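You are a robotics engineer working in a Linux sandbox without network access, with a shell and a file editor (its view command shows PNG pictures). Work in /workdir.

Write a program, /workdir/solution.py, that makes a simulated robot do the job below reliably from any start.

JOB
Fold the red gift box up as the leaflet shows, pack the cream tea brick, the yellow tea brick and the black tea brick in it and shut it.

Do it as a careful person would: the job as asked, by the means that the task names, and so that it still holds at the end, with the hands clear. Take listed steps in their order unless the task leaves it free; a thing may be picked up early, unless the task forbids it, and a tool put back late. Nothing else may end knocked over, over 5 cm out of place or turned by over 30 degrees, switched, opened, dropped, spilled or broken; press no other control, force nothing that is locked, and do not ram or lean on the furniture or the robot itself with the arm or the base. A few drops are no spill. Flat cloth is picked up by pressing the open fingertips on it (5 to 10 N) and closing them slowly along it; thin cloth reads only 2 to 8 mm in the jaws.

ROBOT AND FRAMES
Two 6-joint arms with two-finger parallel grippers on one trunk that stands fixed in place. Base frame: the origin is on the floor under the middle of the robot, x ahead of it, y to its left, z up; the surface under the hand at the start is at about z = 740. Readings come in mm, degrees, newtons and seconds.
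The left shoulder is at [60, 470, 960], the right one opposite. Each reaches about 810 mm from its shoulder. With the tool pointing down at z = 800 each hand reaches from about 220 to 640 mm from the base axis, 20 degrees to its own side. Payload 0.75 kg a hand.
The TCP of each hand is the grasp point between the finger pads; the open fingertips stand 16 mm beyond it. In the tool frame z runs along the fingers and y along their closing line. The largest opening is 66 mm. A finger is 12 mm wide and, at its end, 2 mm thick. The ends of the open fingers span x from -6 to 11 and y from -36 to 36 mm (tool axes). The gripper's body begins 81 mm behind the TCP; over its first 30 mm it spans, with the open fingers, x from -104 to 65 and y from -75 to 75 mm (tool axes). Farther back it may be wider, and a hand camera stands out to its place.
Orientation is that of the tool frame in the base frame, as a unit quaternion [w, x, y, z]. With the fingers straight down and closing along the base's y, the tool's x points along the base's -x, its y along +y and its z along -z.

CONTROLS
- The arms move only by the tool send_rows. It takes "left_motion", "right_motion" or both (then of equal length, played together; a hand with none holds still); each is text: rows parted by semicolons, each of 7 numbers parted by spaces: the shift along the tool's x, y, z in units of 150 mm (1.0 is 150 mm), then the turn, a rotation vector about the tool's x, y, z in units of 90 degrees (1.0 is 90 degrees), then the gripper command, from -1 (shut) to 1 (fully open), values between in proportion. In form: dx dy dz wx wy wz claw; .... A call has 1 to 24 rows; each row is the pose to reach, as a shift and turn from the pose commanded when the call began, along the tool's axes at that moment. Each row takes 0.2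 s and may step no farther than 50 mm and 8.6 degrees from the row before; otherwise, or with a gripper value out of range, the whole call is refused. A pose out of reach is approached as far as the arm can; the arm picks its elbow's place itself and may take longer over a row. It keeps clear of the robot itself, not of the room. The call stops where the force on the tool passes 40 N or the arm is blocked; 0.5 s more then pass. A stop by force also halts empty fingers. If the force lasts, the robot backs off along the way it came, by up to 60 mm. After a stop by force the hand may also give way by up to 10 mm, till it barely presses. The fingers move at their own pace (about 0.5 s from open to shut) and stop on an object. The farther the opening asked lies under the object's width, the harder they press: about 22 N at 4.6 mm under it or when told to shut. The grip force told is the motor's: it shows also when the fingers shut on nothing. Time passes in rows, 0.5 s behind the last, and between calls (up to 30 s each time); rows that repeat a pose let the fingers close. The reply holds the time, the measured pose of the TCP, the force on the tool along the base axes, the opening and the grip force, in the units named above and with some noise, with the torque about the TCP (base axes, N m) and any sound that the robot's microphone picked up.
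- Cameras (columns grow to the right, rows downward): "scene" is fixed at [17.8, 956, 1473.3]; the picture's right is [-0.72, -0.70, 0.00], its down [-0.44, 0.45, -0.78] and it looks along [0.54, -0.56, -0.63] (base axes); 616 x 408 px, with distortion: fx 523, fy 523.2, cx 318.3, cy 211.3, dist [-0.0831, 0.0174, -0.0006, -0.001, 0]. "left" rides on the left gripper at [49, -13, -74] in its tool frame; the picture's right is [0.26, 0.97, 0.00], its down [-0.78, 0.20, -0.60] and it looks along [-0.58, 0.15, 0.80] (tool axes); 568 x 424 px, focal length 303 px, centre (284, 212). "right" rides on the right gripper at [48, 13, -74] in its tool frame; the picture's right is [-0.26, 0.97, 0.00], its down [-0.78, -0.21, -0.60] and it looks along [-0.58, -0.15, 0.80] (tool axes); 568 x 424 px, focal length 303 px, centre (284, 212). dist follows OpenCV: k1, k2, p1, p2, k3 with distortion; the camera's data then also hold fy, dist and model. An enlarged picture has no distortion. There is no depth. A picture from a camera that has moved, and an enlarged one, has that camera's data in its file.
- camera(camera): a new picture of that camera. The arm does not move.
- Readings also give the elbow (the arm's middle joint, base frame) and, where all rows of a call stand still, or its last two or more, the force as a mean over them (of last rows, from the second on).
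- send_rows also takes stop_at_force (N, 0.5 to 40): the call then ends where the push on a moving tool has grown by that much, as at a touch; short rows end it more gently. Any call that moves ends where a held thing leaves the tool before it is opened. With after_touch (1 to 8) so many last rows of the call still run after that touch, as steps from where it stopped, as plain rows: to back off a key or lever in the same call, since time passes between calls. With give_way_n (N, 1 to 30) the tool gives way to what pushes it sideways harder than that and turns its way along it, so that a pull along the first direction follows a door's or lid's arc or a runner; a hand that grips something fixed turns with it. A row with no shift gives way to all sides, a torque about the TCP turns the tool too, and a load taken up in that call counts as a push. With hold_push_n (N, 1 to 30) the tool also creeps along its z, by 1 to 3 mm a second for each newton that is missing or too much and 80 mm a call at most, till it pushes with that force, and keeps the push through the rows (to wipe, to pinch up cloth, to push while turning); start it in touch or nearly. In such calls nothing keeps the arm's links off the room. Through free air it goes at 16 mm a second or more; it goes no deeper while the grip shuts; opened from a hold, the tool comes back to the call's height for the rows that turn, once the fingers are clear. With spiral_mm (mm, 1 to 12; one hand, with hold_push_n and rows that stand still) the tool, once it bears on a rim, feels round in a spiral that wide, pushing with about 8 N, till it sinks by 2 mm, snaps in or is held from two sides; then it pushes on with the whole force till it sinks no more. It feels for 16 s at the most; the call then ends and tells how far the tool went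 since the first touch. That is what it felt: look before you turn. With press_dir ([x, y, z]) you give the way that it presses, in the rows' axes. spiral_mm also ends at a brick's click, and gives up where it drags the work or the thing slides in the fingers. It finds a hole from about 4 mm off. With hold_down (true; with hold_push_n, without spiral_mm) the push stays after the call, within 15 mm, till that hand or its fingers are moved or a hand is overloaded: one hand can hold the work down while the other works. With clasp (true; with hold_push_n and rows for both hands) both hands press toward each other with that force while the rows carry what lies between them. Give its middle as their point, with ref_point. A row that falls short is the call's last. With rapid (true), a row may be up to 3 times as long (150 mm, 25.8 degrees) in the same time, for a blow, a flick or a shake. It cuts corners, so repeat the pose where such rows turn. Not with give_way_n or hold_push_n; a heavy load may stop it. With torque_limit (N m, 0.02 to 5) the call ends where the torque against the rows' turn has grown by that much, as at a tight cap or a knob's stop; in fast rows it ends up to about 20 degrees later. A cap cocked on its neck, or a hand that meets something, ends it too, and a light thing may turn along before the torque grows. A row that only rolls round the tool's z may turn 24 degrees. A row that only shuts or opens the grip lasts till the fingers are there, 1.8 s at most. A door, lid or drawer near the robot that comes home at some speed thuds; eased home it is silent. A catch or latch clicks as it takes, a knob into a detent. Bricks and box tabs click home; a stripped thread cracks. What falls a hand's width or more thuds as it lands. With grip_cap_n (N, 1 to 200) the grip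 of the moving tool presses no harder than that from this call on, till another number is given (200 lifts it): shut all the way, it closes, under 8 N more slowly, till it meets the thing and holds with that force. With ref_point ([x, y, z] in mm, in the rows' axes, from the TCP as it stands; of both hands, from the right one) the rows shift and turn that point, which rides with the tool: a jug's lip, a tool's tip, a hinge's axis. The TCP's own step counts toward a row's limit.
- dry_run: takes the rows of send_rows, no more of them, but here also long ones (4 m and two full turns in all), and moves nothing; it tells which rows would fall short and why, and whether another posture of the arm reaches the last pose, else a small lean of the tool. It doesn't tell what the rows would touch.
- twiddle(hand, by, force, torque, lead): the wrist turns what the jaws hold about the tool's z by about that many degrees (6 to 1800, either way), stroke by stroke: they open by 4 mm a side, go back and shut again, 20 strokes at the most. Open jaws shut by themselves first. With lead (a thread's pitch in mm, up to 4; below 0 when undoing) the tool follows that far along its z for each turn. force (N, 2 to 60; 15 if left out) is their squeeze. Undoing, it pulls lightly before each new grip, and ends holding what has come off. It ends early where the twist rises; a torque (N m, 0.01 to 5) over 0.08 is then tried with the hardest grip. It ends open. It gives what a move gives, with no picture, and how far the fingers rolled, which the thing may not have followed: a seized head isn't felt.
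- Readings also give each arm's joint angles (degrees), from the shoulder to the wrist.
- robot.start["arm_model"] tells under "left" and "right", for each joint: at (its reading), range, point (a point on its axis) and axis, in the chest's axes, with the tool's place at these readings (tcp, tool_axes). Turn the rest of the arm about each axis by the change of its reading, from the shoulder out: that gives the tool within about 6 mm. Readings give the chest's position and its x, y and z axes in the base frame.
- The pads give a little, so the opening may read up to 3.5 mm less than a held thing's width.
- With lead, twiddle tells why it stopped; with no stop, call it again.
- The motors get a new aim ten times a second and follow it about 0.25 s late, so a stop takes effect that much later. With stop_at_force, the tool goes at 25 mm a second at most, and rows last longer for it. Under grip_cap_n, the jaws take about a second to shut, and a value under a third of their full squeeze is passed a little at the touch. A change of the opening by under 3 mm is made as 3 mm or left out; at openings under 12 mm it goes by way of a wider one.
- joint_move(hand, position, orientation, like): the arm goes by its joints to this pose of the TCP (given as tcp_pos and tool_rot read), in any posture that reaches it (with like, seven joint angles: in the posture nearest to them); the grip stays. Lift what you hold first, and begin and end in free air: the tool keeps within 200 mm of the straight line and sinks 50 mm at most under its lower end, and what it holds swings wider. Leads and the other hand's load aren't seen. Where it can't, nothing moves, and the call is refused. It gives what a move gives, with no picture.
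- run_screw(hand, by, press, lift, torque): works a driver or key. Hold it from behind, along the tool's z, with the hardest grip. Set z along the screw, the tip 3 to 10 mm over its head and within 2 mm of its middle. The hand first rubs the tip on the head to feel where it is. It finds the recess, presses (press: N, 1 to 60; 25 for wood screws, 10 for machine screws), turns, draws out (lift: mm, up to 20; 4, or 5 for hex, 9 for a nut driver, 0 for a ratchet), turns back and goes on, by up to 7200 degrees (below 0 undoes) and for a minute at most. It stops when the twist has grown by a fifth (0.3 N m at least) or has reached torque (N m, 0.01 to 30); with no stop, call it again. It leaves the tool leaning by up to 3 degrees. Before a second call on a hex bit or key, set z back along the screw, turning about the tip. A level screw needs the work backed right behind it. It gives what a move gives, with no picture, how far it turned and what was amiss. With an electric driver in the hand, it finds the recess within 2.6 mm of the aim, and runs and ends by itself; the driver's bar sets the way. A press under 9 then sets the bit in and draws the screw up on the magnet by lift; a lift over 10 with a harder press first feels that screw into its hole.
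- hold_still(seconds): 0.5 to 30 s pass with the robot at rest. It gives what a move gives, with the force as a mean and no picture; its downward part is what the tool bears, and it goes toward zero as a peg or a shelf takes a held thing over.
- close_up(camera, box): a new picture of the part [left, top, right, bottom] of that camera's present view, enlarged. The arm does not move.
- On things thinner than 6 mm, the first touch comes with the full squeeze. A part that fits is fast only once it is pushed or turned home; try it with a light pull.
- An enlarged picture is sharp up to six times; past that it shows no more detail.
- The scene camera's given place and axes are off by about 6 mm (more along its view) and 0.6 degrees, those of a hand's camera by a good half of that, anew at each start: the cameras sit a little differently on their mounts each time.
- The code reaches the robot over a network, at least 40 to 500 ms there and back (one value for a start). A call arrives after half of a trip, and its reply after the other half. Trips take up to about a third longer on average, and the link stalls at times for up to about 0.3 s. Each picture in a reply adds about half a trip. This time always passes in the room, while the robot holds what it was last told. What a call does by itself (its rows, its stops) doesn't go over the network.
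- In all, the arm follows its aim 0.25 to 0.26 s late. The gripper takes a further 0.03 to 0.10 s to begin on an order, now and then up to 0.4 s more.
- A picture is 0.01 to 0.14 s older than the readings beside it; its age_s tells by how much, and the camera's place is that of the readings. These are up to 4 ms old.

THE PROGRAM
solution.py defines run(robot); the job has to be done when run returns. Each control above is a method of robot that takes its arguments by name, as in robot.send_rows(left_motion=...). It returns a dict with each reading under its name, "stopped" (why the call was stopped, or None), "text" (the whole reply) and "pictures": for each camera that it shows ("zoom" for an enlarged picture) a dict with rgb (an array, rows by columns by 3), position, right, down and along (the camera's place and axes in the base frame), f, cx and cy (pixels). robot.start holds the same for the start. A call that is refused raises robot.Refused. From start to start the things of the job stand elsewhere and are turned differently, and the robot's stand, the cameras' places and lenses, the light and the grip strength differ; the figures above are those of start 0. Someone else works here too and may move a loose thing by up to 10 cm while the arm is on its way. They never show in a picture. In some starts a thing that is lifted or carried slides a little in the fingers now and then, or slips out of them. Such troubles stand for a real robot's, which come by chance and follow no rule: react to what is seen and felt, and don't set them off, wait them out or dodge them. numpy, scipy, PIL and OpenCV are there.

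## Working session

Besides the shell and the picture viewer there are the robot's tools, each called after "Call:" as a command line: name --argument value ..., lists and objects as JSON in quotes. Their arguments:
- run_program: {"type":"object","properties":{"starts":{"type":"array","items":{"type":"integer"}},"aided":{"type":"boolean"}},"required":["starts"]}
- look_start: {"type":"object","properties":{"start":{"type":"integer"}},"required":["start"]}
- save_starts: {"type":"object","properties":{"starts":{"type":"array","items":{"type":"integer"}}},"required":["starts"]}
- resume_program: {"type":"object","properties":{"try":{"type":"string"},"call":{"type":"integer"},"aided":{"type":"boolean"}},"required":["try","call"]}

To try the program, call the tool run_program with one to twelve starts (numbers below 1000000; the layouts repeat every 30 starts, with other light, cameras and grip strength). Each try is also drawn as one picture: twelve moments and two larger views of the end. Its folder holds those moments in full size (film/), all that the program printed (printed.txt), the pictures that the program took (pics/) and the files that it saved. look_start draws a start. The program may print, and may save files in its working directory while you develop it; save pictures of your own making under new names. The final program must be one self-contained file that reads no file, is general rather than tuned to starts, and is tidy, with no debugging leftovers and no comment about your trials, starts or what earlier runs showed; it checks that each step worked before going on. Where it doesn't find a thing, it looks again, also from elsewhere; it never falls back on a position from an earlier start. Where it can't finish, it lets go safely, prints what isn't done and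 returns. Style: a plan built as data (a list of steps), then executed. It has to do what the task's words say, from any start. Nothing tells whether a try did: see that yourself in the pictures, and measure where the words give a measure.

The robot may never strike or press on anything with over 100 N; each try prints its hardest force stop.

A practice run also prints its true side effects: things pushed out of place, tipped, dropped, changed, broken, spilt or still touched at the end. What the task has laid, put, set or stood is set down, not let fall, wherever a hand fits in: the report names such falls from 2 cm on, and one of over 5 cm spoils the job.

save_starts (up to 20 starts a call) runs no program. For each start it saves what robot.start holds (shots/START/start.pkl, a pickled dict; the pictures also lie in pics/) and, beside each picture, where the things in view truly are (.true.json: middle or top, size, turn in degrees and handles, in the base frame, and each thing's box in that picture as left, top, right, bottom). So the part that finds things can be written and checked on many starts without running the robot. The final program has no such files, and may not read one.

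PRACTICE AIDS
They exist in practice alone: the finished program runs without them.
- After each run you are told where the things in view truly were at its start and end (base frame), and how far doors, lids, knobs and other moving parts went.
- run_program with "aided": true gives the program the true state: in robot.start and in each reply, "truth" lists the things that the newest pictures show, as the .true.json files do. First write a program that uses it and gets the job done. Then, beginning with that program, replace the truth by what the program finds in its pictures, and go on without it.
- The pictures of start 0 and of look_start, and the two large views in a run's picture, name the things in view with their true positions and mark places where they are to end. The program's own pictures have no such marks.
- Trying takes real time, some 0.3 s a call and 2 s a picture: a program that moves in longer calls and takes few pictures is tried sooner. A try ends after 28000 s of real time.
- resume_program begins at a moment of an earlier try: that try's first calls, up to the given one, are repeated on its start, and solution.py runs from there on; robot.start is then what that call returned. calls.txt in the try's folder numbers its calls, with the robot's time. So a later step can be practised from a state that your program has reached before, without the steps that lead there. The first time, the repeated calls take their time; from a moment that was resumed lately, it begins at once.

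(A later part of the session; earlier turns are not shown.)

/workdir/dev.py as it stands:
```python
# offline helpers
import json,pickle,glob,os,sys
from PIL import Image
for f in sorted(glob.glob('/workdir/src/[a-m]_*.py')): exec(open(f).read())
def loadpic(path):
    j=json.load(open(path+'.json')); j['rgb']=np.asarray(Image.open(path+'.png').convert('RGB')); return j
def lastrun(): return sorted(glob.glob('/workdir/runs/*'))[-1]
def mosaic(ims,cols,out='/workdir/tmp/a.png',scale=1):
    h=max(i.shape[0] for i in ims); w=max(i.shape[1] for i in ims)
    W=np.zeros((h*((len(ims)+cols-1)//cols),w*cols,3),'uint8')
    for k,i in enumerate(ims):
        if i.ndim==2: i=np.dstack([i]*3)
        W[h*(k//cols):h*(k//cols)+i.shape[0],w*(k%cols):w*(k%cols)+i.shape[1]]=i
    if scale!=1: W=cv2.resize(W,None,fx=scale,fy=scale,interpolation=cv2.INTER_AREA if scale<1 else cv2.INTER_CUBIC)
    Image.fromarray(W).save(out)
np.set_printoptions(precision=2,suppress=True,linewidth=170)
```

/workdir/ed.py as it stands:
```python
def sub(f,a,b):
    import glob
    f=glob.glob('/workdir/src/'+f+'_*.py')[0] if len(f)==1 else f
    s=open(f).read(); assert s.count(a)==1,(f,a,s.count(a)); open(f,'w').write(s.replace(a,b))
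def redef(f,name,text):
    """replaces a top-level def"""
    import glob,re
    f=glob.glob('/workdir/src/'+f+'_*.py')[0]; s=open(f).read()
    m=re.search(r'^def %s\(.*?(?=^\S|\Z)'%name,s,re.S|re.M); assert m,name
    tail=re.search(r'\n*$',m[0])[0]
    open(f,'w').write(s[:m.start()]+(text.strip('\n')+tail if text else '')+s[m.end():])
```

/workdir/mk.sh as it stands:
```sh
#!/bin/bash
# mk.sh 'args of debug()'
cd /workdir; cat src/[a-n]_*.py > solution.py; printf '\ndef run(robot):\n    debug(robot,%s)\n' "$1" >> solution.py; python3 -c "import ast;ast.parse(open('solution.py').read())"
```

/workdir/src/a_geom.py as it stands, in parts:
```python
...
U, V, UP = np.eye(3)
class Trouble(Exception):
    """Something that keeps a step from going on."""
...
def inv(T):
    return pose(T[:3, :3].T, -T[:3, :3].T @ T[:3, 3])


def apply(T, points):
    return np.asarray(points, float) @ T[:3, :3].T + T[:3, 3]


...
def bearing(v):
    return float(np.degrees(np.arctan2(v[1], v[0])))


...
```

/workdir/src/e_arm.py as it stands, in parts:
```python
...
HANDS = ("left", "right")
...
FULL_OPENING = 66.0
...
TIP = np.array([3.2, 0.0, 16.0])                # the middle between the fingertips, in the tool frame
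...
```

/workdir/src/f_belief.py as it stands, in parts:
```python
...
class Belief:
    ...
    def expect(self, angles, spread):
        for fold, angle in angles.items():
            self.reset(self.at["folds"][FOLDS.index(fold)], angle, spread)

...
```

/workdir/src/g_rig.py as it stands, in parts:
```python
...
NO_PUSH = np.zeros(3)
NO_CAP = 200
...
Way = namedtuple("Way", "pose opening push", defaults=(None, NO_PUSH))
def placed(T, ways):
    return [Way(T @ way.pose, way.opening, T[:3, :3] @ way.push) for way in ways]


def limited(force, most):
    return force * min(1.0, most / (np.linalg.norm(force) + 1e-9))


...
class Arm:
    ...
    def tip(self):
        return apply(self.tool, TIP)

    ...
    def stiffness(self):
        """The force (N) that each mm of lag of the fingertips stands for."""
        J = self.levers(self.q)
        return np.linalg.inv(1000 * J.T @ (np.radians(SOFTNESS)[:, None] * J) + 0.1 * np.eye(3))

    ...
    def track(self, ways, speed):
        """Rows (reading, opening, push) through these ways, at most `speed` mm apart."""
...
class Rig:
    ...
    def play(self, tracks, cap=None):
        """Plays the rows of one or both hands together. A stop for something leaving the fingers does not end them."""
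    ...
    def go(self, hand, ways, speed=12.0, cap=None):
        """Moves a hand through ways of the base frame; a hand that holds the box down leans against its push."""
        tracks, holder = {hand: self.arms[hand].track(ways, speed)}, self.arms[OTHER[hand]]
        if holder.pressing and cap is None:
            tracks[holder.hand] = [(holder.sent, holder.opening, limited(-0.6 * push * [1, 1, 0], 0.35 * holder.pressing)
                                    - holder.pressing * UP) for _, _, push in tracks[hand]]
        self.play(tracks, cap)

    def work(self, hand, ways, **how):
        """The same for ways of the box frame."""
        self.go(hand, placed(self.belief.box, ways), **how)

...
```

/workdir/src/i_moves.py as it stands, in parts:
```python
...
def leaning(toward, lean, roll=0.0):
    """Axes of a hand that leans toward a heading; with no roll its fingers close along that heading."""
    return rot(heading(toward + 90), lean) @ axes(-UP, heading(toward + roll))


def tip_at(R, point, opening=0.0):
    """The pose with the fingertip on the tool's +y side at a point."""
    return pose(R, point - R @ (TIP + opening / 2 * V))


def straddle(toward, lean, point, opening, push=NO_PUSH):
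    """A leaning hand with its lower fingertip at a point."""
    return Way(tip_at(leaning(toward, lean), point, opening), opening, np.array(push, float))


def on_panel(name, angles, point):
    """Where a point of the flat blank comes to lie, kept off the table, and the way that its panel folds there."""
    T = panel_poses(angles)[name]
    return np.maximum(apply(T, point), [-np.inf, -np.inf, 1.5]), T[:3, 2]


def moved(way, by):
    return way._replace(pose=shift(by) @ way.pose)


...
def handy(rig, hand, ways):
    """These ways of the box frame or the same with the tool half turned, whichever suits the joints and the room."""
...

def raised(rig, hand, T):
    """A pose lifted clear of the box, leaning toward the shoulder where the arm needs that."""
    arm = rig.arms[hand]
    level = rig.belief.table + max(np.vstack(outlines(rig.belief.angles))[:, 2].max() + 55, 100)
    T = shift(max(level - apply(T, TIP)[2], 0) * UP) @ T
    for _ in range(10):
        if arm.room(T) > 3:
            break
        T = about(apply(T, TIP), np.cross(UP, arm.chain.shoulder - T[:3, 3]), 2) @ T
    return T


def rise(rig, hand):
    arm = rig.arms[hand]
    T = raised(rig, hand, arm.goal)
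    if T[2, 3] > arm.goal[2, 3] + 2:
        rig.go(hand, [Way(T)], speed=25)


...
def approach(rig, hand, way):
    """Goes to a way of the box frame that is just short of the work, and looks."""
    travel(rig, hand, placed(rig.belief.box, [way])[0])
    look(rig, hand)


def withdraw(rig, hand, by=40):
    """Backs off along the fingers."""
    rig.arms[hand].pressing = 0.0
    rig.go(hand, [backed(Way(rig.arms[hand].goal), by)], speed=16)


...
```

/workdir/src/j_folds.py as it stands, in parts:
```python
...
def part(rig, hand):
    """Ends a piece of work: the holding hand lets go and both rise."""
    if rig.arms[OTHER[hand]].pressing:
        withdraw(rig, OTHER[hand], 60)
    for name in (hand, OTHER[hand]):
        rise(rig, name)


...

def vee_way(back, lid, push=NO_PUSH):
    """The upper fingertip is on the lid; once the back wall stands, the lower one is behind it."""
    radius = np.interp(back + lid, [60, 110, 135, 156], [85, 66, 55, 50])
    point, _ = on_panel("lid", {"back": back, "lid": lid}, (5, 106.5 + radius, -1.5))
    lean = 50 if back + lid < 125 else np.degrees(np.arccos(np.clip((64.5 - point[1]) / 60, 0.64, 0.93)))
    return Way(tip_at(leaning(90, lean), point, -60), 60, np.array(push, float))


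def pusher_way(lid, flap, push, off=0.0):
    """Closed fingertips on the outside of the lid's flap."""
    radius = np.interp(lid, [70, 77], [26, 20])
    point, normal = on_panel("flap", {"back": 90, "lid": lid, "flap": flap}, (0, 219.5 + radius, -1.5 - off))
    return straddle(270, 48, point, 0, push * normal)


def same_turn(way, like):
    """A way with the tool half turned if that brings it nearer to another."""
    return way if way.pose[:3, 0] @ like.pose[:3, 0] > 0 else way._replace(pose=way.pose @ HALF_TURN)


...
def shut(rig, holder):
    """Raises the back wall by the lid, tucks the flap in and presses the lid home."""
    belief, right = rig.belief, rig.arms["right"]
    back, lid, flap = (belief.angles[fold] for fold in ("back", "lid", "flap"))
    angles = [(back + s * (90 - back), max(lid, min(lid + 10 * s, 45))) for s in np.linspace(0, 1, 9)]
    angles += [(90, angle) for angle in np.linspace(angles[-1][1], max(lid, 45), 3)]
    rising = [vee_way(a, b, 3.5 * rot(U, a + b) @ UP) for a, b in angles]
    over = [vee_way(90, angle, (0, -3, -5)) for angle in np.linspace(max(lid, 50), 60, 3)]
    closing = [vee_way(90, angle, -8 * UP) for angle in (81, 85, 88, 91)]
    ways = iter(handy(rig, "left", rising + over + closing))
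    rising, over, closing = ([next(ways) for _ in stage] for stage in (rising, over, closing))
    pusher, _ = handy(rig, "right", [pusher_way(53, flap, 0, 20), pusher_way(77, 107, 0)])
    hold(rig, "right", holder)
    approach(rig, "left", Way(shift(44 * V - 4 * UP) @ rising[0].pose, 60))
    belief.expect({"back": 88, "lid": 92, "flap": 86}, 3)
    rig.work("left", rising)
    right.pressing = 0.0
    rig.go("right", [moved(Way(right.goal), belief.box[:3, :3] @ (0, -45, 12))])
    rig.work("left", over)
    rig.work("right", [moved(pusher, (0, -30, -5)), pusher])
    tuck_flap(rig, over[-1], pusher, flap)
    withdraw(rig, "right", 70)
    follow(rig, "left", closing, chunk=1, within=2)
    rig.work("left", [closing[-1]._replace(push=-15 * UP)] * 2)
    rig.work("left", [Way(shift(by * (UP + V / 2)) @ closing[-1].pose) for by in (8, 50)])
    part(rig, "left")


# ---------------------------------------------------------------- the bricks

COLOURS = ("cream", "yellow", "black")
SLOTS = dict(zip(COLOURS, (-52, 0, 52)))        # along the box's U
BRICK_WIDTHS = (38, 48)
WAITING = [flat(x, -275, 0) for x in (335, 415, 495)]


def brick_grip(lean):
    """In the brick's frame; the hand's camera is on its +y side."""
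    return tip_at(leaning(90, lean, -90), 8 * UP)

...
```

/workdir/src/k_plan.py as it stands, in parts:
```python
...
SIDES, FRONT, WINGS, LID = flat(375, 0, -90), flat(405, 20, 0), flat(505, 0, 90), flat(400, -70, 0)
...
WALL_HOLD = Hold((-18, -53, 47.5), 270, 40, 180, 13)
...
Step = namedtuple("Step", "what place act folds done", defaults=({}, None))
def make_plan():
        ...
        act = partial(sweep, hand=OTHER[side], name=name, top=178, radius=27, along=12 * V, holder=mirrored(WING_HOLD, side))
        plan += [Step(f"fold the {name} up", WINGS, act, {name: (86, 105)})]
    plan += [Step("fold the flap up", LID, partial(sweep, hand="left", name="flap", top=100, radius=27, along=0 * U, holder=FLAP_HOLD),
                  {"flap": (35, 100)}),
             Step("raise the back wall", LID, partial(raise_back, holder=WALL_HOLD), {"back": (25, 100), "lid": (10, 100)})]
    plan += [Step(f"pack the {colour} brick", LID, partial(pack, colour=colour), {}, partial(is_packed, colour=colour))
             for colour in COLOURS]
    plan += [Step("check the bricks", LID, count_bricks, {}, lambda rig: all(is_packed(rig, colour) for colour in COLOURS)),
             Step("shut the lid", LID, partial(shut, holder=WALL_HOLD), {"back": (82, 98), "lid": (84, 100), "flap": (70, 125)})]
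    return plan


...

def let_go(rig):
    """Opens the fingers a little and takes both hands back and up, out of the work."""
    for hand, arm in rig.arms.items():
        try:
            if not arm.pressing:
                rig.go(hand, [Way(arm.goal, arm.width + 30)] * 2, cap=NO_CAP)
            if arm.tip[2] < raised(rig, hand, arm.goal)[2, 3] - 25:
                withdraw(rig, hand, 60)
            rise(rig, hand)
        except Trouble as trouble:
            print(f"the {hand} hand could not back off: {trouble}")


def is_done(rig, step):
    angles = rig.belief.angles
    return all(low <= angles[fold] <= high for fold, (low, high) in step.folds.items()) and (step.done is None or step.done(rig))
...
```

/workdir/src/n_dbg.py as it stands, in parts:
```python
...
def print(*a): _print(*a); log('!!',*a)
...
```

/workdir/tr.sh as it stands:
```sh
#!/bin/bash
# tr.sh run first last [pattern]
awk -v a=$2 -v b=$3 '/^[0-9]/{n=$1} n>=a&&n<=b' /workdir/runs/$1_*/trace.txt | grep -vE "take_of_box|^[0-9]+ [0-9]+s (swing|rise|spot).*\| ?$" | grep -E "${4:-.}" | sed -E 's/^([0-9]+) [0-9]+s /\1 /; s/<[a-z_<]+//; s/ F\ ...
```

Call:
resume_program --try "072_start12" --call 704 --aided true

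```text
start 12: the program ran to its end; ended at 1278 s after 53 calls; force stops 0; side effects: brick box flap is still touched; picture: runs/073_start12/film.png
truly, at the start (base frame, mm): red gift box middle [406.0, 112.0, 741.0], turned 31.0 degrees; tea brick middle [551.0, -61.0, 749.0], turned 58.0 degrees; red gift box inside top [405.0, 113.0, 743.0], turned 31.0 degrees; tea brick middle [279.0, -153.0, 749.0], turned 10.0 degrees; tea brick middle [368.0, -188.0, 749.0], turned 105.0 degrees; red gift box back wall middle [363.0, 185.0, 741.0], turned to -0.0 degrees (shut 90.0, open 0.0); red gift box left back ear middle [257.0, 121.0, 741.0], turned to 0.0 degrees (shut 90.0, open 0.0); red gift box left side middle [299.0, 49.0, 741.0], turned to 0.0 degrees (shut 90.0, open 0.0); red gift box lid middle [323.0, 253.0, 741.0], turned to -0.0 degrees (shut 90.0, open 0.0); red gift box left lid wing middle [224.0, 197.0, 741.0], turned to 0.0 degrees (shut 90.0, open 0.0); red gift box left front ear middle [343.0, -26.0, 741.0], turned to -0.0 degrees (shut 90.0, open 0.0); red gift box front wall middle [449.0, 39.0, 741.0], turned to -0.0 degrees (shut 90.0, open 0.0); red gift box lid flap middle [285.0, 317.0, 741.0], turned to 0.0 degrees (shut 90.0, open 0.0); red gift box right back ear middle [470.0, 247.0, 741.0], turned to 0.0 degrees (shut 90.0, open 0.0); red gift box right lid wing middle [419.0, 313.0, 741.0], turned to 0.0 degrees (shut 90.0, open 0.0); red gift box wall top middle [462.0, 17.0, 741.0], turned to -0.0 degrees (shut 90.0, open 0.0)
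truly, at the end (base frame, mm): red gift box middle [401.0, -63.0, 741.0], turned 2.0 degrees; tea brick middle [343.0, -65.0, 752.0], turned 2.0 degrees; red gift box inside top [401.0, -61.0, 743.0], turned 2.0 degrees; tea brick middle [397.0, -62.0, 752.0], turned 2.0 degrees; tea brick middle [452.0, -59.0, 752.0], turned -178.0 degrees; red gift box lid flap middle [401.0, -84.0, 860.0], turned to 67.9 degrees (shut 90.0, open 0.0); red gift box wall top middle [402.0, -121.0, 787.0], turned to 89.3 degrees (shut 90.0, open 0.0); red gift box lid middle [400.0, -28.0, 826.0], turned to 59.5 degrees (shut 90.0, open 0.0); red gift box front wall middle [402.0, -125.0, 764.0], turned to 89.3 degrees (shut 90.0, open 0.0); red gift box back wall middle [399.0, 5.0, 763.0], turned to 74.1 degrees (shut 90.0, open 0.0); red gift box right back ear middle [475.0, -3.0, 764.0], turned to 90.2 degrees (shut 90.0, open 0.0); red gift box right lid wing middle [496.0, -39.0, 816.0], turned to 92.6 degrees (shut 90.0, open 0.0); red gift box right side middle [502.0, -60.0, 764.0], turned to 89.9 degrees (shut 90.0, open 0.0); red gift box left side middle [299.0, -66.0, 764.0], turned to 89.2 degrees (shut 90.0, open 0.0); samples carton middle [705.0, -310.0, 815.0], turned -87.0 degrees
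truly, parts that move: red gift box back wall turns from 90 (shut) to 0 (open) degrees: -0 at the start, -0 to 90.6 on the way, 74.1 at the end; red gift box left back ear turns from 90 (shut) to 0 (open) degrees: 0 at the start, 0 to 90.9 on the way, 88.8 at the end; red gift box left side turns from 90 (shut) to 0 (open) degrees: 0 at the start, 0 to 89.2 on the way, 89.2 at the end; red gift box lid turns from 90 (shut) to 0 (open) degrees: -0 at the start, -0 to 74.2 on the way, 59.5 at the end; red gift box left lid wing turns from 90 (shut) to 0 (open) degrees: 0 at the start, 0 to 94.1 on the way, 93.6 at the end; red gift box left front ear turns from 90 (shut) to 0 (open) degrees: -0 at the start, -0 to -0 on the way, -0 at the end; red gift box front wall turns from 90 (shut) to 0 (open) degrees: -0 at the start, -0 to 90.5 on the way, 89.3 at the end; red gift box lid flap turns from 90 (shut) to 0 (open) degrees: 0 at the start, 0 to 111 on the way, 67.9 at the end
shut the lid: the lid does not come down
shut the lid: the lid does not come down
```

```bash
cd /workdir && cat runs/073_*/log.txt | cut -c1-250; F=1 ./tr.sh 073 700 790 | head -50
```

```text
!! shut the lid: the lid does not come down
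!! shut the lid: the lid does not come down
27 shut the lid FAILED [757 1278s/106s] box [401. -59.] 1 err [ 0.3  4.1 -0.6] -1.4 front=89(90) top=89(81) inner=90(101) back=74(88) lid=60(92) flap=68(86) rs=90(89) rbe=90(98) rw=93(87) ls=89(89) lbe=89(91) lw=94(96)
705 rise r[-16 -46 208] lag[0 0 2] w66.0 F[-2 -2 -6 0] | front=89 top=89 back=36 lid=19 flap=47 rs=90 rbe=100 rw=93 ls=89 lbe=91 lw=94 x=400 y=-72 z=741 yaw=2
707 travel r[-17 -54 61] lag[-1 1 -0] w0.0 F[2 0 4 26] | 
   look r 44/47 [-0.8  0.3  0.6]
709 hold r[-19 -53 46] lag[1 0 1] w0.0 F[4 1 13 26] | front=90
710 swing l[ 4 214 209] lag[1 -1 0] w60.0 F[-8 5 0 0] | x=401
711 travel l[ 6 212 69] lag[-1 1 -1] w60.0 F[3 -1 4 0] r[-19 -53 46] lag[1 0 1] w0.0 F[-3 0 15 25] | 
   look l 19/19 [ 1.   0.9 -0.1]
713 shut l[5 54 79] lag[ 0 -9 -14] w60.0 F[-7 9 4 0] r[-19 -53 46] lag[1 0 1] w0.0 F[-1 0 14 26] | back=86 lid=35
714 shut l[5 45 66] lag[0 0 -0] w60.3 F[-7 8 6 1] r[-19 -53 46] lag[1 0 1] w0.0 F[-1 0 13 25] | back=91 lid=42
715 shut r[-17 -98 59] lag[-1 0 1] w0.0 F[9 5 -7 26] | front=89 back=89 lid=38 y=-82
716 shut l[4 41 56] lag[1 0 -0] w60.3 F[-8 10 7 1] | back=91 lid=50
717 shut r[-1 -59 130] lag[1 0 2] w0.0 F[-9 -5 2 26] | 
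718 tuck_flap l[3 42 52] lag[2 -1 4] w60.0 F[-9 10 3 0] r[0 -60 93] lag[0 1 1] w0.0 F[3 -1 6 26] | back=88 lid=62 flap=63 y=-79 yaw=3
719 tuck_flap l[2 41 52] lag[3 1 4] w60.0 F[-8 8 3 0] r[-1 -57 84] lag[1 0 2] w0.0 F[-9 -7 5 26] | back=87 lid=68 x=400 y=-73 yaw=2
720 tuck_flap l[3 41 52] lag[2 0 4] w60.3 F[-6 9 2 1] r[-2 -51 79] lag[1 0 0] w0.0 F[-10 -10 6 26] | back=85 lid=70 flap=81 rbe=95
721 tuck_flap l[4 42 52] lag[1 -1 3] w60.6 F[-10 12 1 2] r[ 3 -46 76] lag[-3 1 -2] w0.0 F[-8 -11 5 26] | flap=96 rbe=90 lbe=89 x=401 y=-72
722 tuck_flap l[5 43 52] lag[0 -2 2] w60.6 F[-8 13 1 2] r[ 2 -43 74] lag[-2 -1 -1] w0.0 F[-5 -11 7 26] | flap=102 x=402 y=-71
723 tuck_flap l[7 43 52] lag[-2 -2 0] w60.6 F[-7 13 5 2] r[ 2 -42 68] lag[-2 -2 -1] w0.0 F[-5 -8 4 26] | flap=106 x=404
724 tuck_flap l[7 42 52] lag[-2 -1 -2] w60.3 F[-9 15 3 1] r[ 1 -42 65] lag[-1 -3 -2] w0.0 F[3 -3 3 25] | flap=111
725 tuck_flap l[7 40 51] lag[-2 0 -3] w60.6 F[-10 15 5 2] r[0 -44 61] lag[0 -1 1] w0.0 F[4 -2 2 26] | back=88 lid=69
726 tuck_flap l[7 40 51] lag[-2 0 -3] w60.6 F[-3 8 5 2] r[-2 -46 58] lag[2 -1 0] w0.0 F[3 -1 4 25] | flap=109
727 tuck_flap l[6 39 51] lag[-1 1 -3] w60.3 F[-7 14 6 1] r[0 -48 58] lag[0 1 0] w0.0 F[4 1 3 25] | back=89 lid=68 flap=106 x=403 y=-72
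728 tuck_flap l[6 39 51] lag[-1 1 -3] w60.6 F[-6 11 7 2] r[0 -49 58] lag[0 0 0] w0.0 F[6 2 -3 26] | 
729 let_go l[5 39 50] lag[0 1 -1] w65.4 F[-5 6 3 0] | back=87 lid=72 flap=103
730 withdraw l[5 74 97] lag[0 0 1] w65.4 F[10 -9 -5 0] | back=85 lid=74 flap=85 x=401 y=-64
732 let_go r[-1 -49 58] lag[1 1 0] w30.0 F[1 0 0 0] | back=84 lid=70 flap=80 x=400 y=-53
733 withdraw r[ 1 -93 98] lag[-1 0 0] w30.0 F[10 4 -6 0] | back=71 lid=52 flap=61
735 swing l[-100 222 267] lag[1 0 1] w65.4 F[8 -8 1 0] | back=50 lid=41
   refind lr 166/395 
   refind lr 365/390 
   survey lr 369/392 
   survey lr 369/389 
740 travel r[-16 -53 61] lag[-2 0 1] w0.0 F[3 0 4 26] | 
   look r 29/31 [ 0.4 -0.9 -0.4]
742 hold r[-20 -53 46] lag[2 0 2] w0.0 F[-6 -4 11 26] | 
744 travel l[ 5 159 81] lag[0 -1 0] w59.4 F[2 0 4 0] r[-20 -53 46] lag[2 0 2] w0.0 F[-1 0 13 26] | front=90
   look l 59/61 [ 0.1  0.3 -0.1]
746 shut l[5 42 72] lag[0 2 -7] w58.8 F[-8 10 11 0] r[-19 -53 46] lag[1 0 2] w0.0 F[0 -2 13 26] | back=91 lid=46 lbe=90
747 shut r[-18 -97 60] lag[0 -1 -0] w0.0 F[9 6 -7 26] | front=89 back=80 lid=52 y=-62
748 shut l[5 38 66] lag[0 4 -11] w58.8 F[-8 8 14 0] | back=83 lid=57
749 shut r[-2 -61 128] lag[2 1 2] w0.0 F[-9 -6 2 26] | 
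750 tuck_flap l[6 37 66] lag[-1 4 -11] w58.8 F[-3 5 13 0] r[-1 -59 93] lag[1 0 1] w0.0 F[2 1 4 26] | lid=60 flap=76 y=-63
751 tuck_flap l[6 37 66] lag[-1 5 -11] w58.5 F[-1 3 15 0] r[-1 -57 98] lag[1 1 2] w0.0 F[-3 -1 -6 26] | lid=58 x=401
752 tuck_flap l[6 37 66] lag[-1 4 -10] w58.2 F[1 0 19 0] r[0 -57 99] lag[0 0 1] w0.0 F[0 -1 -3 25] | 
753 tuck_flap l[6 38 66] lag[-1 4 -10] w57.3 F[-5 5 24 0] r[ 0 -56 99] lag[0 -1 0] w0.0 F[-1 -1 -3 26] | 
754 let_go l[6 36 68] lag[-1 5 -12] w65.4 F[0 1 13 0] | back=81 lid=59
755 withdraw l[ 4 80 102] lag[1 0 0] w66.0 F[9 -8 -6 0] | back=79 lid=61 flap=73
756 let_go r[ 0 -56 100] lag[0 -1 -0] w30.0 F[2 0 -3 1] | back=76 lid=60 flap=71 lbe=89
757 rise r[ 1 -56 104] lag[-1 -1 -1] w30.0 F[1 2 -7 0] | back=74 flap=68
```

```bash
cd /workdir && python3 - <<'E'
from ed import *
redef('j','vee_way','''
def vee_way(back, lid, push=NO_PUSH):
    """The upper fingertip is on the lid; once the back wall stands, the lower one is behind it."""
    radius = np.interp(back + lid, [60, 110, 130], [85, 62, 52])
    point, _ = on_panel("lid", {"back": back, "lid": lid}, (5, 106.5 + radius, -1.5))
    lean = 50 if back + lid < 125 else np.degrees(np.arccos(np.clip((64.5 - point[1]) / FULL_OPENING, 0.64, 0.93)))
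    return Way(tip_at(leaning(90, lean), point, -FULL_OPENING), FULL_OPENING, np.array(push, float))
''')
redef('j','tuck_flap','''
def lid_as_felt(rig, box):
    """The lid's angle and how far the box has slid back, from where the left hand's fingertips are."""
    arm = rig.arms["left"]
    upper, lower = sorted((apply(inv(box) @ arm.tool, TIP + side * arm.width / 2 * V) for side in (1, -1)), key=lambda tip: tip[1])
    slide = lower[1] - 63
    return 93.3 - bearing((61.5 + slide - upper[1], upper[2] - 46.5)), slide


def tuck_flap(rig, vee, pusher, flap):
    """The left hand brings the lid down while the right one keeps up with it and bends the flap in behind the front wall.

    The flap is bent no farther than it must be: its spring against the front wall is what keeps the lid shut.
    """
    box, lid, slide, extra = rig.belief.box, 57.0, 0.0, {hand: np.zeros(3) for hand in HANDS}
    for aim, bend, down in TUCK:
        force = 9 * np.clip((bend - flap) / 45, 0.3, 1)
        for _ in range(6):
            ways = {"left": same_turn(vee_way(90, max(aim, 60), (0, -0.85 * force, -down)), vee),
                    "right": same_turn(pusher_way(min(lid + 2.5, aim + 1), bend, force), pusher)}
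            sent = {"left": ways["left"], "right": moved(ways["right"], slide * V)}
            rig.play({hand: rig.arms[hand].track(placed(box, [way._replace(push=limited(way.push + extra[hand], 27))]), 12)
                      for hand, way in sent.items()})
            lid, slide = lid_as_felt(rig, box)
            slide *= bend > 70
            for hand, way in {**ways, "right": moved(ways["right"], slide * V)}.items():
                lag = apply(box @ way.pose, TIP) - rig.arms[hand].tip
                extra[hand] += 0.6 * box[:3, :3].T @ rig.arms[hand].stiffness() @ lag
            behind = lid < aim - 2
            extra["left"][2] = min(extra["left"][2], 0) - 2 * behind
            if not behind:
                break
        else:
            raise Trouble("the lid does not come down")
''')
sub('j','''def same_turn(''','''# The lid's angle, the flap's angle and the push down on the lid.
TUCK = [(58, 62, 1), (59, 77, 1), (60, 90, 2), (61, 99, 3), (63, 102, 7), (65.5, 104, 10), (68, 106, 11), (71, 106, 11), (74, 105, 11), (77, 103, 11)]


def same_turn(''')
sub('j','rising[0].pose, 60))','rising[0].pose, FULL_OPENING))')
sub('j','pusher_way(77, 107, 0)','pusher_way(77, 103, 0)')
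redef('k','let_go','''
def let_go(rig):
    """Opens the fingers a little and takes both hands back and up, out of the work."""
    for hand in reversed(HANDS):
        arm = rig.arms[hand]
        try:
            if arm.width > 3 or arm.opening > 0:
                rig.go(hand, [Way(arm.goal, arm.width + 20)] * 2, cap=NO_CAP)
            if arm.tip[2] < rig.belief.table + 150:
                withdraw(rig, hand, 70)
            rise(rig, hand, 190)
        except Trouble as trouble:
            print(f"the {hand} hand could not back off: {trouble}")
        arm.pressing = 0.0
''')
sub('i','def raised(rig, hand, T):','def raised(rig, hand, T, least=100):')
sub('i','.max() + 55, 100)','.max() + 55, least)')
sub('i','''def rise(rig, hand):
    arm = rig.arms[hand]
    T = raised(rig, hand, arm.goal)''','''def rise(rig, hand, least=100):
    arm = rig.arms[hand]
    T = raised(rig, hand, arm.goal, least)''')
E
./mk.sh 'ck=("072",704),tries=2'
```

```text
(no output)
```

```bash
cd /workdir && python3 - <<'E'
from ed import *
sub('k','if arm.width > 3 or arm.opening > 0:','if arm.width > 0.5 or arm.opening > 0:')
sub('k','arm.width + 20)]','arm.width + 30)]')
E
./mk.sh 'ck=("072",704),tries=2'
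```

```text
(no output)
```

Call:
resume_program --try "072_start12" --call 704 --aided true

```text
start 12: the program ran to its end; ended at 1250 s after 40 calls; force stops 0; side effects: none; picture: runs/074_start12/film.png
truly, at the start (base frame, mm): red gift box middle [406.0, 112.0, 741.0], turned 31.0 degrees; tea brick middle [551.0, -61.0, 749.0], turned 58.0 degrees; red gift box inside top [405.0, 113.0, 743.0], turned 31.0 degrees; tea brick middle [279.0, -153.0, 749.0], turned 10.0 degrees; tea brick middle [368.0, -188.0, 749.0], turned 105.0 degrees; red gift box back wall middle [363.0, 185.0, 741.0], turned to -0.0 degrees (shut 90.0, open 0.0); red gift box left back ear middle [257.0, 121.0, 741.0], turned to 0.0 degrees (shut 90.0, open 0.0); red gift box left side middle [299.0, 49.0, 741.0], turned to 0.0 degrees (shut 90.0, open 0.0); red gift box lid middle [323.0, 253.0, 741.0], turned to -0.0 degrees (shut 90.0, open 0.0); red gift box left lid wing middle [224.0, 197.0, 741.0], turned to 0.0 degrees (shut 90.0, open 0.0); red gift box left front ear middle [343.0, -26.0, 741.0], turned to -0.0 degrees (shut 90.0, open 0.0); red gift box front wall middle [449.0, 39.0, 741.0], turned to -0.0 degrees (shut 90.0, open 0.0); red gift box lid flap middle [285.0, 317.0, 741.0], turned to 0.0 degrees (shut 90.0, open 0.0); red gift box right back ear middle [470.0, 247.0, 741.0], turned to 0.0 degrees (shut 90.0, open 0.0); red gift box right lid wing middle [419.0, 313.0, 741.0], turned to 0.0 degrees (shut 90.0, open 0.0); red gift box wall top middle [462.0, 17.0, 741.0], turned to -0.0 degrees (shut 90.0, open 0.0)
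truly, at the end (base frame, mm): red gift box inside top [395.0, -70.0, 743.0], turned 1.0 degrees; red gift box wall top middle [397.0, -130.0, 787.0], turned to 88.9 degrees (shut 90.0, open 0.0); red gift box left side middle [294.0, -74.0, 764.0], turned to 89.8 degrees (shut 90.0, open 0.0); red gift box left lid wing middle [299.0, -68.0, 767.0], turned to 92.2 degrees (shut 90.0, open 0.0); red gift box front wall middle [397.0, -133.0, 764.0], turned to 89.3 degrees (shut 90.0, open 0.0); red gift box inner wall middle [397.0, -126.0, 765.0], turned to 90.3 degrees (shut 90.0, open 0.0); red gift box lid flap middle [397.0, -122.0, 762.0], turned to 83.5 degrees (shut 90.0, open 0.0); red gift box lid middle [395.0, -64.0, 783.0], turned to 95.9 degrees (shut 90.0, open 0.0); red gift box back wall middle [394.0, -9.0, 764.0], turned to 87.4 degrees (shut 90.0, open 0.0); red gift box right side middle [497.0, -69.0, 764.0], turned to 89.9 degrees (shut 90.0, open 0.0)
truly, parts that move: red gift box back wall turns from 90 (shut) to 0 (open) degrees: -0 at the start, -0 to 90.6 on the way, 87.4 at the end; red gift box left back ear turns from 90 (shut) to 0 (open) degrees: 0 at the start, 0 to 91 on the way, 89.4 at the end; red gift box left side turns from 90 (shut) to 0 (open) degrees: 0 at the start, 0 to 89.8 on the way, 89.8 at the end; red gift box lid turns from 90 (shut) to 0 (open) degrees: -0 at the start, -0 to 95.9 on the way, 95.9 at the end; red gift box left lid wing turns from 90 (shut) to 0 (open) degrees: 0 at the start, 0 to 94.1 on the way, 92.2 at the end; red gift box left front ear turns from 90 (shut) to 0 (open) degrees: -0 at the start, -0 to -0 on the way, -0 at the end; red gift box front wall turns from 90 (shut) to 0 (open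) degrees: -0 at the start, -0 to 90.1 on the way, 89.3 at the end; red gift box lid flap turns from 90 (shut) to 0 (open) degrees: 0 at the start, 0 to 106.9 on the way, 83.5 at the end
```

```bash
cd /workdir && cat runs/074_*/log.txt | cut -c1-250; F=1 ./tr.sh 074 711 790 | head -50
```

```text
27 shut the lid [744 1250s/54s] box [396. -76.] 0 err [ 0.4 -4.8 -0.6] -0.9 front=89(90) top=89(81) inner=90(101) back=87(89) lid=96(90) flap=84(86) rs=90(89) rbe=89(101) rw=91(90) ls=90(90) lbe=89(92) lw=92(96)
711 travel l[ 5 215 65] lag[0 1 0] w66.0 F[-1 2 3 0] r[-19 -53 46] lag[1 0 1] w0.0 F[0 1 14 25] | x=401
   look l 23/23 [ 1.   0.9 -0.1]
713 shut l[5 58 73] lag[0 -10 -13] w66.0 F[-7 8 5 0] r[-18 -53 46] lag[1 0 1] w0.0 F[1 1 14 25] | back=86 lid=35
714 shut l[5 48 61] lag[0 0 -1] w66.0 F[-6 8 6 0] r[-18 -53 46] lag[1 0 1] w0.0 F[0 0 13 26] | back=91 lid=43
715 shut r[-17 -97 59] lag[-1 0 0] w0.0 F[9 5 -7 26] | back=89 lid=38 x=400 y=-82
716 shut l[4 42 50] lag[1 -1 2] w66.0 F[-6 10 7 0] | back=91 lid=52
717 shut r[-2 -59 130] lag[2 1 3] w0.0 F[-10 -6 2 26] | 
718 tuck_flap l[4 41 49] lag[1 1 2] w66.0 F[-6 7 4 0] r[0 -60 93] lag[0 1 1] w0.0 F[4 0 6 26] | back=89 lid=63 flap=57 x=402 y=-79
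719 tuck_flap l[3 40 50] lag[2 1 2] w66.0 F[-4 6 3 0] r[-2 -57 84] lag[2 0 2] w0.0 F[-10 -7 5 26] | back=88 lid=69 x=400 y=-73 yaw=1
720 tuck_flap l[4 41 49] lag[1 1 2] w66.0 F[-1 3 3 0] r[-1 -52 79] lag[1 0 1] w0.0 F[-9 -9 6 26] | back=85 lid=72 flap=73 rbe=92 x=401 yaw=2
721 tuck_flap l[4 42 47] lag[1 -1 4] w66.0 F[-7 7 3 0] r[ 1 -48 77] lag[-1 0 -1] w0.0 F[-9 -10 6 26] | flap=83 rbe=90 lbe=89 x=403 y=-72
722 tuck_flap l[4 44 44] lag[1 -4 6] w66.0 F[-8 12 7 0] r[ 1 -47 72] lag[-1 1 -0] w0.0 F[-9 -11 6 26] | lid=75 y=-69
723 tuck_flap l[5 44 43] lag[0 -4 6] w66.0 F[-11 18 11 0] r[ 4 -46 69] lag[-4 2 -3] w0.0 F[-8 -18 10 26] | lid=76 flap=86 y=-68
724 tuck_flap l[5 44 40] lag[0 -5 7] w66.0 F[-6 13 10 0] r[ 2 -44 61] lag[-2 1 1] w0.0 F[-7 -14 6 26] | back=86 lid=80 flap=98 rw=92 lw=93 x=402 y=-67 z=742
725 tuck_flap l[5 44 39] lag[0 -5 7] w66.0 F[-10 19 10 0] r[ 1 -44 56] lag[-1 1 1] w0.0 F[-5 -15 5 26] | lid=82 flap=101 z=741
726 tuck_flap l[5 43 38] lag[0 -4 6] w66.0 F[-10 20 9 0] r[ 2 -44 53] lag[-2 0 1] w0.0 F[-1 -11 3 26] | lid=83 flap=104
727 tuck_flap l[5 41 38] lag[0 -3 4] w66.0 F[-12 22 10 0] r[ 1 -44 51] lag[-1 -1 -1] w0.0 F[4 -6 4 26] | lid=84 flap=107 y=-68 yaw=1
728 withdraw r[ 1 -97 96] lag[-1 -1 1] w0.0 F[10 5 -7 26] | flap=92 x=397 y=-74
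729 follow l[0 38 32] lag[5 0 6] w66.0 F[-8 8 5 0] | back=87 lid=90 flap=89
730 follow l[0 38 32] lag[5 -1 7] w66.0 F[-9 8 5 0] | 
731 follow l[4 39 32] lag[1 -2 3] w66.0 F[-9 9 4 0] | 
732 follow l[6 39 33] lag[-1 -2 3] w66.0 F[-10 9 3 0] | 
733 follow l[7 38 33] lag[-2 -1 0] w66.0 F[-11 11 3 0] | 
734 follow l[7 38 33] lag[-2 -1 0] w66.0 F[-6 8 2 0] | 
735 follow l[6 38 32] lag[-2 -1 -2] w66.0 F[-4 5 4 0] | 
736 follow l[7 37 32] lag[-2 0 -2] w66.0 F[-9 12 5 0] | 
737 shut l[5 38 27] lag[0 -1 4] w66.0 F[3 -3 11 0] | lid=96 flap=84 y=-73
738 shut l[4 63 80] lag[1 -1 -0] w66.0 F[ 9 -10 -5 0] | x=396 y=-71
   refind lr 370/394 
   survey lr 374/394 
   survey lr 371/394 
```

```bash
cd /workdir && python3 - <<'E'
from ed import *
sub('j','''# The lid's angle, the flap's angle and the push down on the lid.
TUCK = [(58, 62, 1), (59, 77, 1), (60, 90, 2), (61, 99, 3), (63, 102, 7), (65.5, 104, 10), (68, 106, 11), (71, 106, 11), (74, 105, 11), (77, 103, 11)]
''','''# The lid's and the flap's angles on the way in.
TUCK = [(58, 62), (59, 77), (60, 90), (61, 100), (61, 103), (62, 104), (65, 105), (68, 106), (71, 106), (74, 105), (77, 103)]
''')
sub('j','for aim, bend, down in TUCK:','for aim, bend in TUCK:')
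sub('j','(0, -0.85 * force, -down))','(0, -0.85 * force, -1 - 4 * (aim > 62)))')
sub('j','pusher_way(min(lid + 2.5, aim + 1), bend, force)','pusher_way(min(lid + 2.5, max(aim + 1, lid), 78), bend, force)')
sub('j','- 2 * behind','- 2.5 * behind')
E
./mk.sh 'ck=("072",704),tries=2'
```

```text
(no output)
```

Call:
resume_program --try "072_start12" --call 704 --aided true

```text
start 12: the program ran to its end; ended at 1250 s after 39 calls; force stops 0; side effects: none; picture: runs/075_start12/film.png
truly, at the start (base frame, mm): red gift box middle [406.0, 112.0, 741.0], turned 31.0 degrees; tea brick middle [551.0, -61.0, 749.0], turned 58.0 degrees; red gift box inside top [405.0, 113.0, 743.0], turned 31.0 degrees; tea brick middle [279.0, -153.0, 749.0], turned 10.0 degrees; tea brick middle [368.0, -188.0, 749.0], turned 105.0 degrees; red gift box back wall middle [363.0, 185.0, 741.0], turned to -0.0 degrees (shut 90.0, open 0.0); red gift box left back ear middle [257.0, 121.0, 741.0], turned to 0.0 degrees (shut 90.0, open 0.0); red gift box left side middle [299.0, 49.0, 741.0], turned to 0.0 degrees (shut 90.0, open 0.0); red gift box lid middle [323.0, 253.0, 741.0], turned to -0.0 degrees (shut 90.0, open 0.0); red gift box left lid wing middle [224.0, 197.0, 741.0], turned to 0.0 degrees (shut 90.0, open 0.0); red gift box left front ear middle [343.0, -26.0, 741.0], turned to -0.0 degrees (shut 90.0, open 0.0); red gift box front wall middle [449.0, 39.0, 741.0], turned to -0.0 degrees (shut 90.0, open 0.0); red gift box lid flap middle [285.0, 317.0, 741.0], turned to 0.0 degrees (shut 90.0, open 0.0); red gift box right back ear middle [470.0, 247.0, 741.0], turned to 0.0 degrees (shut 90.0, open 0.0); red gift box right lid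 wing middle [419.0, 313.0, 741.0], turned to 0.0 degrees (shut 90.0, open 0.0); red gift box wall top middle [462.0, 17.0, 741.0], turned to -0.0 degrees (shut 90.0, open 0.0)
truly, at the end (base frame, mm): red gift box inside top [400.0, -70.0, 743.0], turned 2.0 degrees; red gift box wall top middle [403.0, -131.0, 787.0], turned to 89.2 degrees (shut 90.0, open 0.0); red gift box left side middle [299.0, -76.0, 764.0], turned to 89.8 degrees (shut 90.0, open 0.0); red gift box left lid wing middle [304.0, -70.0, 767.0], turned to 92.5 degrees (shut 90.0, open 0.0); red gift box front wall middle [403.0, -134.0, 764.0], turned to 89.3 degrees (shut 90.0, open 0.0); red gift box inner wall middle [402.0, -127.0, 765.0], turned to 89.9 degrees (shut 90.0, open 0.0); red gift box lid flap middle [402.0, -122.0, 762.0], turned to 83.6 degrees (shut 90.0, open 0.0); red gift box lid middle [400.0, -65.0, 783.0], turned to 95.9 degrees (shut 90.0, open 0.0); red gift box back wall middle [398.0, -9.0, 764.0], turned to 87.4 degrees (shut 90.0, open 0.0); red gift box right side middle [502.0, -68.0, 764.0], turned to 89.9 degrees (shut 90.0, open 0.0)
truly, parts that move: red gift box back wall turns from 90 (shut) to 0 (open) degrees: -0 at the start, -0 to 90.6 on the way, 87.4 at the end; red gift box left back ear turns from 90 (shut) to 0 (open) degrees: 0 at the start, 0 to 90.9 on the way, 89.4 at the end; red gift box left side turns from 90 (shut) to 0 (open) degrees: 0 at the start, 0 to 89.8 on the way, 89.8 at the end; red gift box lid turns from 90 (shut) to 0 (open) degrees: -0 at the start, -0 to 95.9 on the way, 95.9 at the end; red gift box left lid wing turns from 90 (shut) to 0 (open) degrees: 0 at the start, 0 to 94.1 on the way, 92.5 at the end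; red gift box left front ear turns from 90 (shut) to 0 (open) degrees: -0 at the start, -0 to -0 on the way, -0 at the end; red gift box front wall turns from 90 (shut) to 0 (open) degrees: -0 at the start, -0 to 89.6 on the way, 89.3 at the end; red gift box lid flap turns from 90 (shut) to 0 (open) degrees: 0 at the start, 0 to 107.5 on the way, 83.6 at the end
```

```bash
cd /workdir && cat runs/075_*/log.txt | cut -c1-250; F=1 ./tr.sh 075 717 790 | head -50
```

```text
27 shut the lid [743 1249s/60s] box [401. -76.] 1 err [ 1.4 -3.6 -0.6] -0.9 front=89(90) top=89(81) inner=90(101) back=87(88) lid=96(91) flap=84(86) rs=90(89) rbe=89(101) rw=92(90) ls=90(90) lbe=89(92) lw=92(96)
717 shut r[-1 -59 130] lag[1 0 2] w0.0 F[-10 -6 2 25] | 
718 tuck_flap l[4 40 50] lag[1 1 2] w66.0 F[-7 7 3 0] r[0 -60 92] lag[0 1 1] w0.0 F[2 -1 5 26] | back=89 lid=63 flap=58 x=401 y=-78
719 tuck_flap l[4 40 50] lag[1 1 2] w66.0 F[-6 8 4 0] r[0 -57 79] lag[0 -1 1] w0.0 F[1 -1 6 26] | lid=69 flap=60 y=-72 yaw=2
720 tuck_flap l[4 41 49] lag[1 0 2] w66.0 F[-4 8 4 0] r[-1 -54 75] lag[1 1 1] w0.0 F[-9 -10 6 26] | back=87 lid=71 flap=74
721 tuck_flap l[4 42 49] lag[1 -1 3] w66.0 F[-7 10 4 0] r[0 -49 74] lag[0 0 -1] w0.0 F[-10 -12 6 26] | back=84 lid=73 flap=85 rbe=89 lbe=89 x=402
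722 tuck_flap l[5 43 48] lag[0 -2 3] w66.0 F[-9 12 5 0] r[ 1 -46 72] lag[-1 0 -2] w0.0 F[-8 -10 6 25] | lid=71 flap=95 y=-71
723 tuck_flap l[5 42 48] lag[0 -2 3] w66.0 F[-11 16 6 0] r[ 1 -45 69] lag[-1 -1 -0] w0.0 F[-7 -11 6 26] | flap=101
724 tuck_flap l[5 42 47] lag[0 -2 2] w66.0 F[-8 12 6 0] r[ 2 -44 69] lag[-2 -1 -1] w0.0 F[-3 -8 5 26] | lid=73 flap=103
725 tuck_flap l[5 41 45] lag[0 -2 2] w66.0 F[-9 11 5 0] r[ 1 -44 62] lag[-1 -2 -1] w0.0 F[-2 -7 4 26] | lid=75 flap=106
726 tuck_flap l[5 40 44] lag[0 -1 1] w66.0 F[-10 15 7 0] r[ 1 -44 58] lag[-1 -2 -1] w0.0 F[0 -5 5 26] | lid=76 flap=108
727 tuck_flap l[5 39 43] lag[0 -1 0] w66.0 F[-11 15 7 0] r[ 0 -47 55] lag[0 -1 -1] w0.0 F[4 -1 4 25] | back=86 flap=106
728 tuck_flap l[5 39 43] lag[0 0 -1] w66.0 F[-9 15 7 0] r[-1 -49 52] lag[1 -1 0] w0.0 F[3 -1 3 26] | lid=78 flap=103
729 withdraw r[ 2 -101 98] lag[-2 -1 0] w0.0 F[10 6 -7 25] | flap=93 x=401 y=-74
730 follow l[3 39 33] lag[2 -1 5] w66.0 F[-7 8 5 0] | lid=89 flap=90 rw=92 lw=93
731 follow l[3 39 33] lag[2 -2 5] w66.0 F[-8 8 4 0] | 
732 follow l[3 39 33] lag[2 -2 3] w66.0 F[-11 11 6 0] | 
733 follow l[5 38 33] lag[0 0 2] w66.0 F[-2 4 4 0] | 
734 follow l[5 38 33] lag[0 0 0] w66.0 F[-6 6 5 0] | 
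735 follow l[5 37 32] lag[0 0 -1] w66.0 F[-8 11 5 0] | lid=91 flap=88
736 shut l[4 39 27] lag[1 -2 4] w66.0 F[-1 1 12 0] | back=87 lid=96 flap=84 y=-73
737 shut l[4 62 81] lag[1 0 -1] w66.0 F[ 9 -10 -6 0] | x=400 y=-72
   refind lr 365/391 
   survey lr 363/389 
   survey lr 364/390 
```

```bash
cd /workdir && python3 - <<'E'
from ed import *
sub('j','''    closing = [vee_way(90, angle, -8 * UP) for angle in (81, 85, 88, 91)]''','''    closing = [vee_way(90, angle, -4 * UP) for angle in (81, 85, 88)]''')
sub('j','''    rig.work("left", [closing[-1]._replace(push=-15 * UP)] * 2)
''','')
sub('j','''for by in (8, 50)])
    part(rig, "left")
''','''for by in (8, 50)])
    part(rig, "left")


def press_flush(rig):
    """One fingertip presses the lid down until the other meets the top of the front wall."""
    way, = handy(rig, "right", [straddle(270, 0, (0, -57.5, 48), 30)])
    approach(rig, "right", moved(way, 30 * UP))
    rig.work("right", [way._replace(push=-force * UP) for force in (4, 8, 12, 12)], speed=8)
    height = apply(inv(rig.belief.box), rig.arms["right"].tip)[2]
    withdraw(rig, "right")
    part(rig, "right")
    if height > 52:
        raise Trouble("the lid does not go down flush")
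''')
sub('j','"""Raises the back wall by the lid, tucks the flap in and presses the lid home."""','"""Raises the back wall by the lid and brings that down with its flap tucked in."""')
sub('j','belief.expect({"back": 88, "lid": 92, "flap": 86}, 3)','belief.expect({"back": 87, "lid": 90, "flap": 89}, 3)')
sub('k','''             Step("shut the lid", LID, partial(shut, holder=WALL_HOLD), {"back": (82, 98), "lid": (84, 100), "flap": (70, 125)})]''',
'''             Step("tuck the lid in", LID, partial(shut, holder=WALL_HOLD), {"back": (80, 98), "lid": (79, 102), "flap": (70, 125)}),
             Step("press the lid flush", LID, press_flush, {"back": (82, 98), "lid": (85, 102)})]''')
E
python3 -c "
import sys; sys.path.insert(0,'.')
from dev import *
w=straddle(270,0,(0,-57.5,48),30); print([apply(w.pose,TIP+s*15*V) for s in (1,-1)])"
./mk.sh 'ck=("072",704),tries=2'
```

```text
[array([  0. , -57.5,  48. ]), array([  0. , -27.5,  48. ])]
```

Call:
resume_program --try "072_start12" --call 704 --aided true

```text
start 12: the program ran to its end; ended at 1262 s after 45 calls; force stops 0; side effects: none; picture: runs/076_start12/film.png
truly, at the start (base frame, mm): red gift box middle [406.0, 112.0, 741.0], turned 31.0 degrees; tea brick middle [551.0, -61.0, 749.0], turned 58.0 degrees; red gift box inside top [405.0, 113.0, 743.0], turned 31.0 degrees; tea brick middle [279.0, -153.0, 749.0], turned 10.0 degrees; tea brick middle [368.0, -188.0, 749.0], turned 105.0 degrees; red gift box back wall middle [363.0, 185.0, 741.0], turned to -0.0 degrees (shut 90.0, open 0.0); red gift box left back ear middle [257.0, 121.0, 741.0], turned to 0.0 degrees (shut 90.0, open 0.0); red gift box left side middle [299.0, 49.0, 741.0], turned to 0.0 degrees (shut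 90.0, open 0.0); red gift box lid middle [323.0, 253.0, 741.0], turned to -0.0 degrees (shut 90.0, open 0.0); red gift box left lid wing middle [224.0, 197.0, 741.0], turned to 0.0 degrees (shut 90.0, open 0.0); red gift box left front ear middle [343.0, -26.0, 741.0], turned to -0.0 degrees (shut 90.0, open 0.0); red gift box front wall middle [449.0, 39.0, 741.0], turned to -0.0 degrees (shut 90.0, open 0.0); red gift box lid flap middle [285.0, 317.0, 741.0], turned to 0.0 degrees (shut 90.0, open 0.0); red gift box right back ear middle [470.0, 247.0, 741.0], turned to 0.0 degrees (shut 90.0, open 0.0); red gift box right lid wing middle [419.0, 313.0, 741.0], turned to 0.0 degrees (shut 90.0, open 0.0); red gift box wall top middle [462.0, 17.0, 741.0], turned to -0.0 degrees (shut 90.0, open 0.0)
truly, at the end (base frame, mm): red gift box middle [402.0, -73.0, 741.0], turned 2.0 degrees; red gift box wall top middle [404.0, -132.0, 787.0], turned to 89.2 degrees (shut 90.0, open 0.0); red gift box left lid wing middle [306.0, -72.0, 770.0], turned to 92.4 degrees (shut 90.0, open 0.0); red gift box left side middle [300.0, -77.0, 764.0], turned to 89.2 degrees (shut 90.0, open 0.0); red gift box lid flap middle [404.0, -124.0, 768.0], turned to 86.5 degrees (shut 90.0, open 0.0); red gift box front wall middle [404.0, -135.0, 764.0], turned to 89.3 degrees (shut 90.0, open 0.0); red gift box inner wall middle [404.0, -128.0, 765.0], turned to 89.9 degrees (shut 90.0, open 0.0); red gift box lid middle [402.0, -66.0, 786.0], turned to 93.0 degrees (shut 90.0, open 0.0); red gift box back wall middle [400.0, -11.0, 764.0], turned to 87.2 degrees (shut 90.0, open 0.0); red gift box right side middle [504.0, -70.0, 764.0], turned to 89.9 degrees (shut 90.0, open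 0.0)
truly, parts that move: red gift box back wall turns from 90 (shut) to 0 (open) degrees: -0 at the start, -0 to 90.6 on the way, 87.2 at the end; red gift box left back ear turns from 90 (shut) to 0 (open) degrees: 0 at the start, 0 to 90.9 on the way, 89.3 at the end; red gift box left side turns from 90 (shut) to 0 (open) degrees: 0 at the start, 0 to 89.2 on the way, 89.2 at the end; red gift box lid turns from 90 (shut) to 0 (open) degrees: -0 at the start, -0 to 93 on the way, 93 at the end; red gift box left lid wing turns from 90 (shut) to 0 (open) degrees: 0 at the start, 0 to 94.1 on the way, 92.4 at the end; red gift box left front ear turns from 90 (shut) to 0 (open) degrees: -0 at the start, -0 to -0 on the way, -0 at the end; red gift box front wall turns from 90 (shut) to 0 (open) degrees: -0 at the start, -0 to 89.8 on the way, 89.3 at the end; red gift box lid flap turns from 90 (shut) to 0 (open) degrees: 0 at the start, 0 to 105.3 on the way, 86.5 at the end
```

```bash
cd /workdir && cat runs/076_*/log.txt | cut -c1-250; F=1 ./tr.sh 076 727 790 | head -50
```

```text
27 tuck the lid in [739 1246s/52s] box [403. -77.] 1 err [ 1.1 -3.9 -0.6] -1.0 front=89(90) top=89(81) back=87(88) lid=91(90) flap=88(89) rs=90(88) rbe=89(100) rw=92(90) ls=89(89) lbe=89(92) lw=92(96)
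28 press the lid flush [749 1262s/70s] box [403. -77.] 1 err [ 0.8 -4.3 -0.6] -1.0 top=89(82) inner=90(100) lid=93(90) flap=86(89) rbe=89(101) lbe=89(93) lw=92(95)
727 tuck_flap l[5 39 43] lag[0 -1 0] w66.0 F[-10 16 7 0] r[0 -48 55] lag[0 0 -1] w0.0 F[5 -1 4 25] | lid=78
728 tuck_flap l[5 38 42] lag[0 0 -1] w66.0 F[-10 14 7 0] r[0 -50 52] lag[0 0 -0] w0.0 F[3 -2 4 26] | back=87 lid=79 flap=103
729 withdraw r[ 1 -100 98] lag[-1 -1 -0] w0.0 F[9 5 -6 26] | flap=93 y=-73
730 follow l[5 37 40] lag[0 1 -1] w66.0 F[-8 8 6 0] | lid=83 flap=92 lw=93
731 follow l[5 36 36] lag[0 1 -1] w66.0 F[-8 9 7 0] | lid=86 flap=91 rw=92
732 follow l[4 38 32] lag[1 -1 1] w66.0 F[-8 8 6 0] | lid=90 flap=88
733 shut l[5 63 83] lag[0 -1 0] w66.0 F[ 8 -10 -6 0] | 
   refind lr 371/380 
   survey lr 370/381 
   survey lr 369/379 
== 28 press the lid flush
741 travel r[ 1 -44 78] lag[-1 1 0] w30.0 F[3 3 5 0] | 
   look r 57/59 [ 1.4  0.2 -0.2]
743 press_flush r[0 -45 46] lag[0 2 2] w30.3 F[-1 -3 18 1] | lid=93 flap=86
744 withdraw r[ 0 -44 87] lag[0 1 1] w30.0 F[-2 -2 -7 0] | 
   refind lr 362/383 
   survey lr 373/385 
   survey lr 361/382 
```

```bash
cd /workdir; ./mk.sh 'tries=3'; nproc
```

```text
2
```

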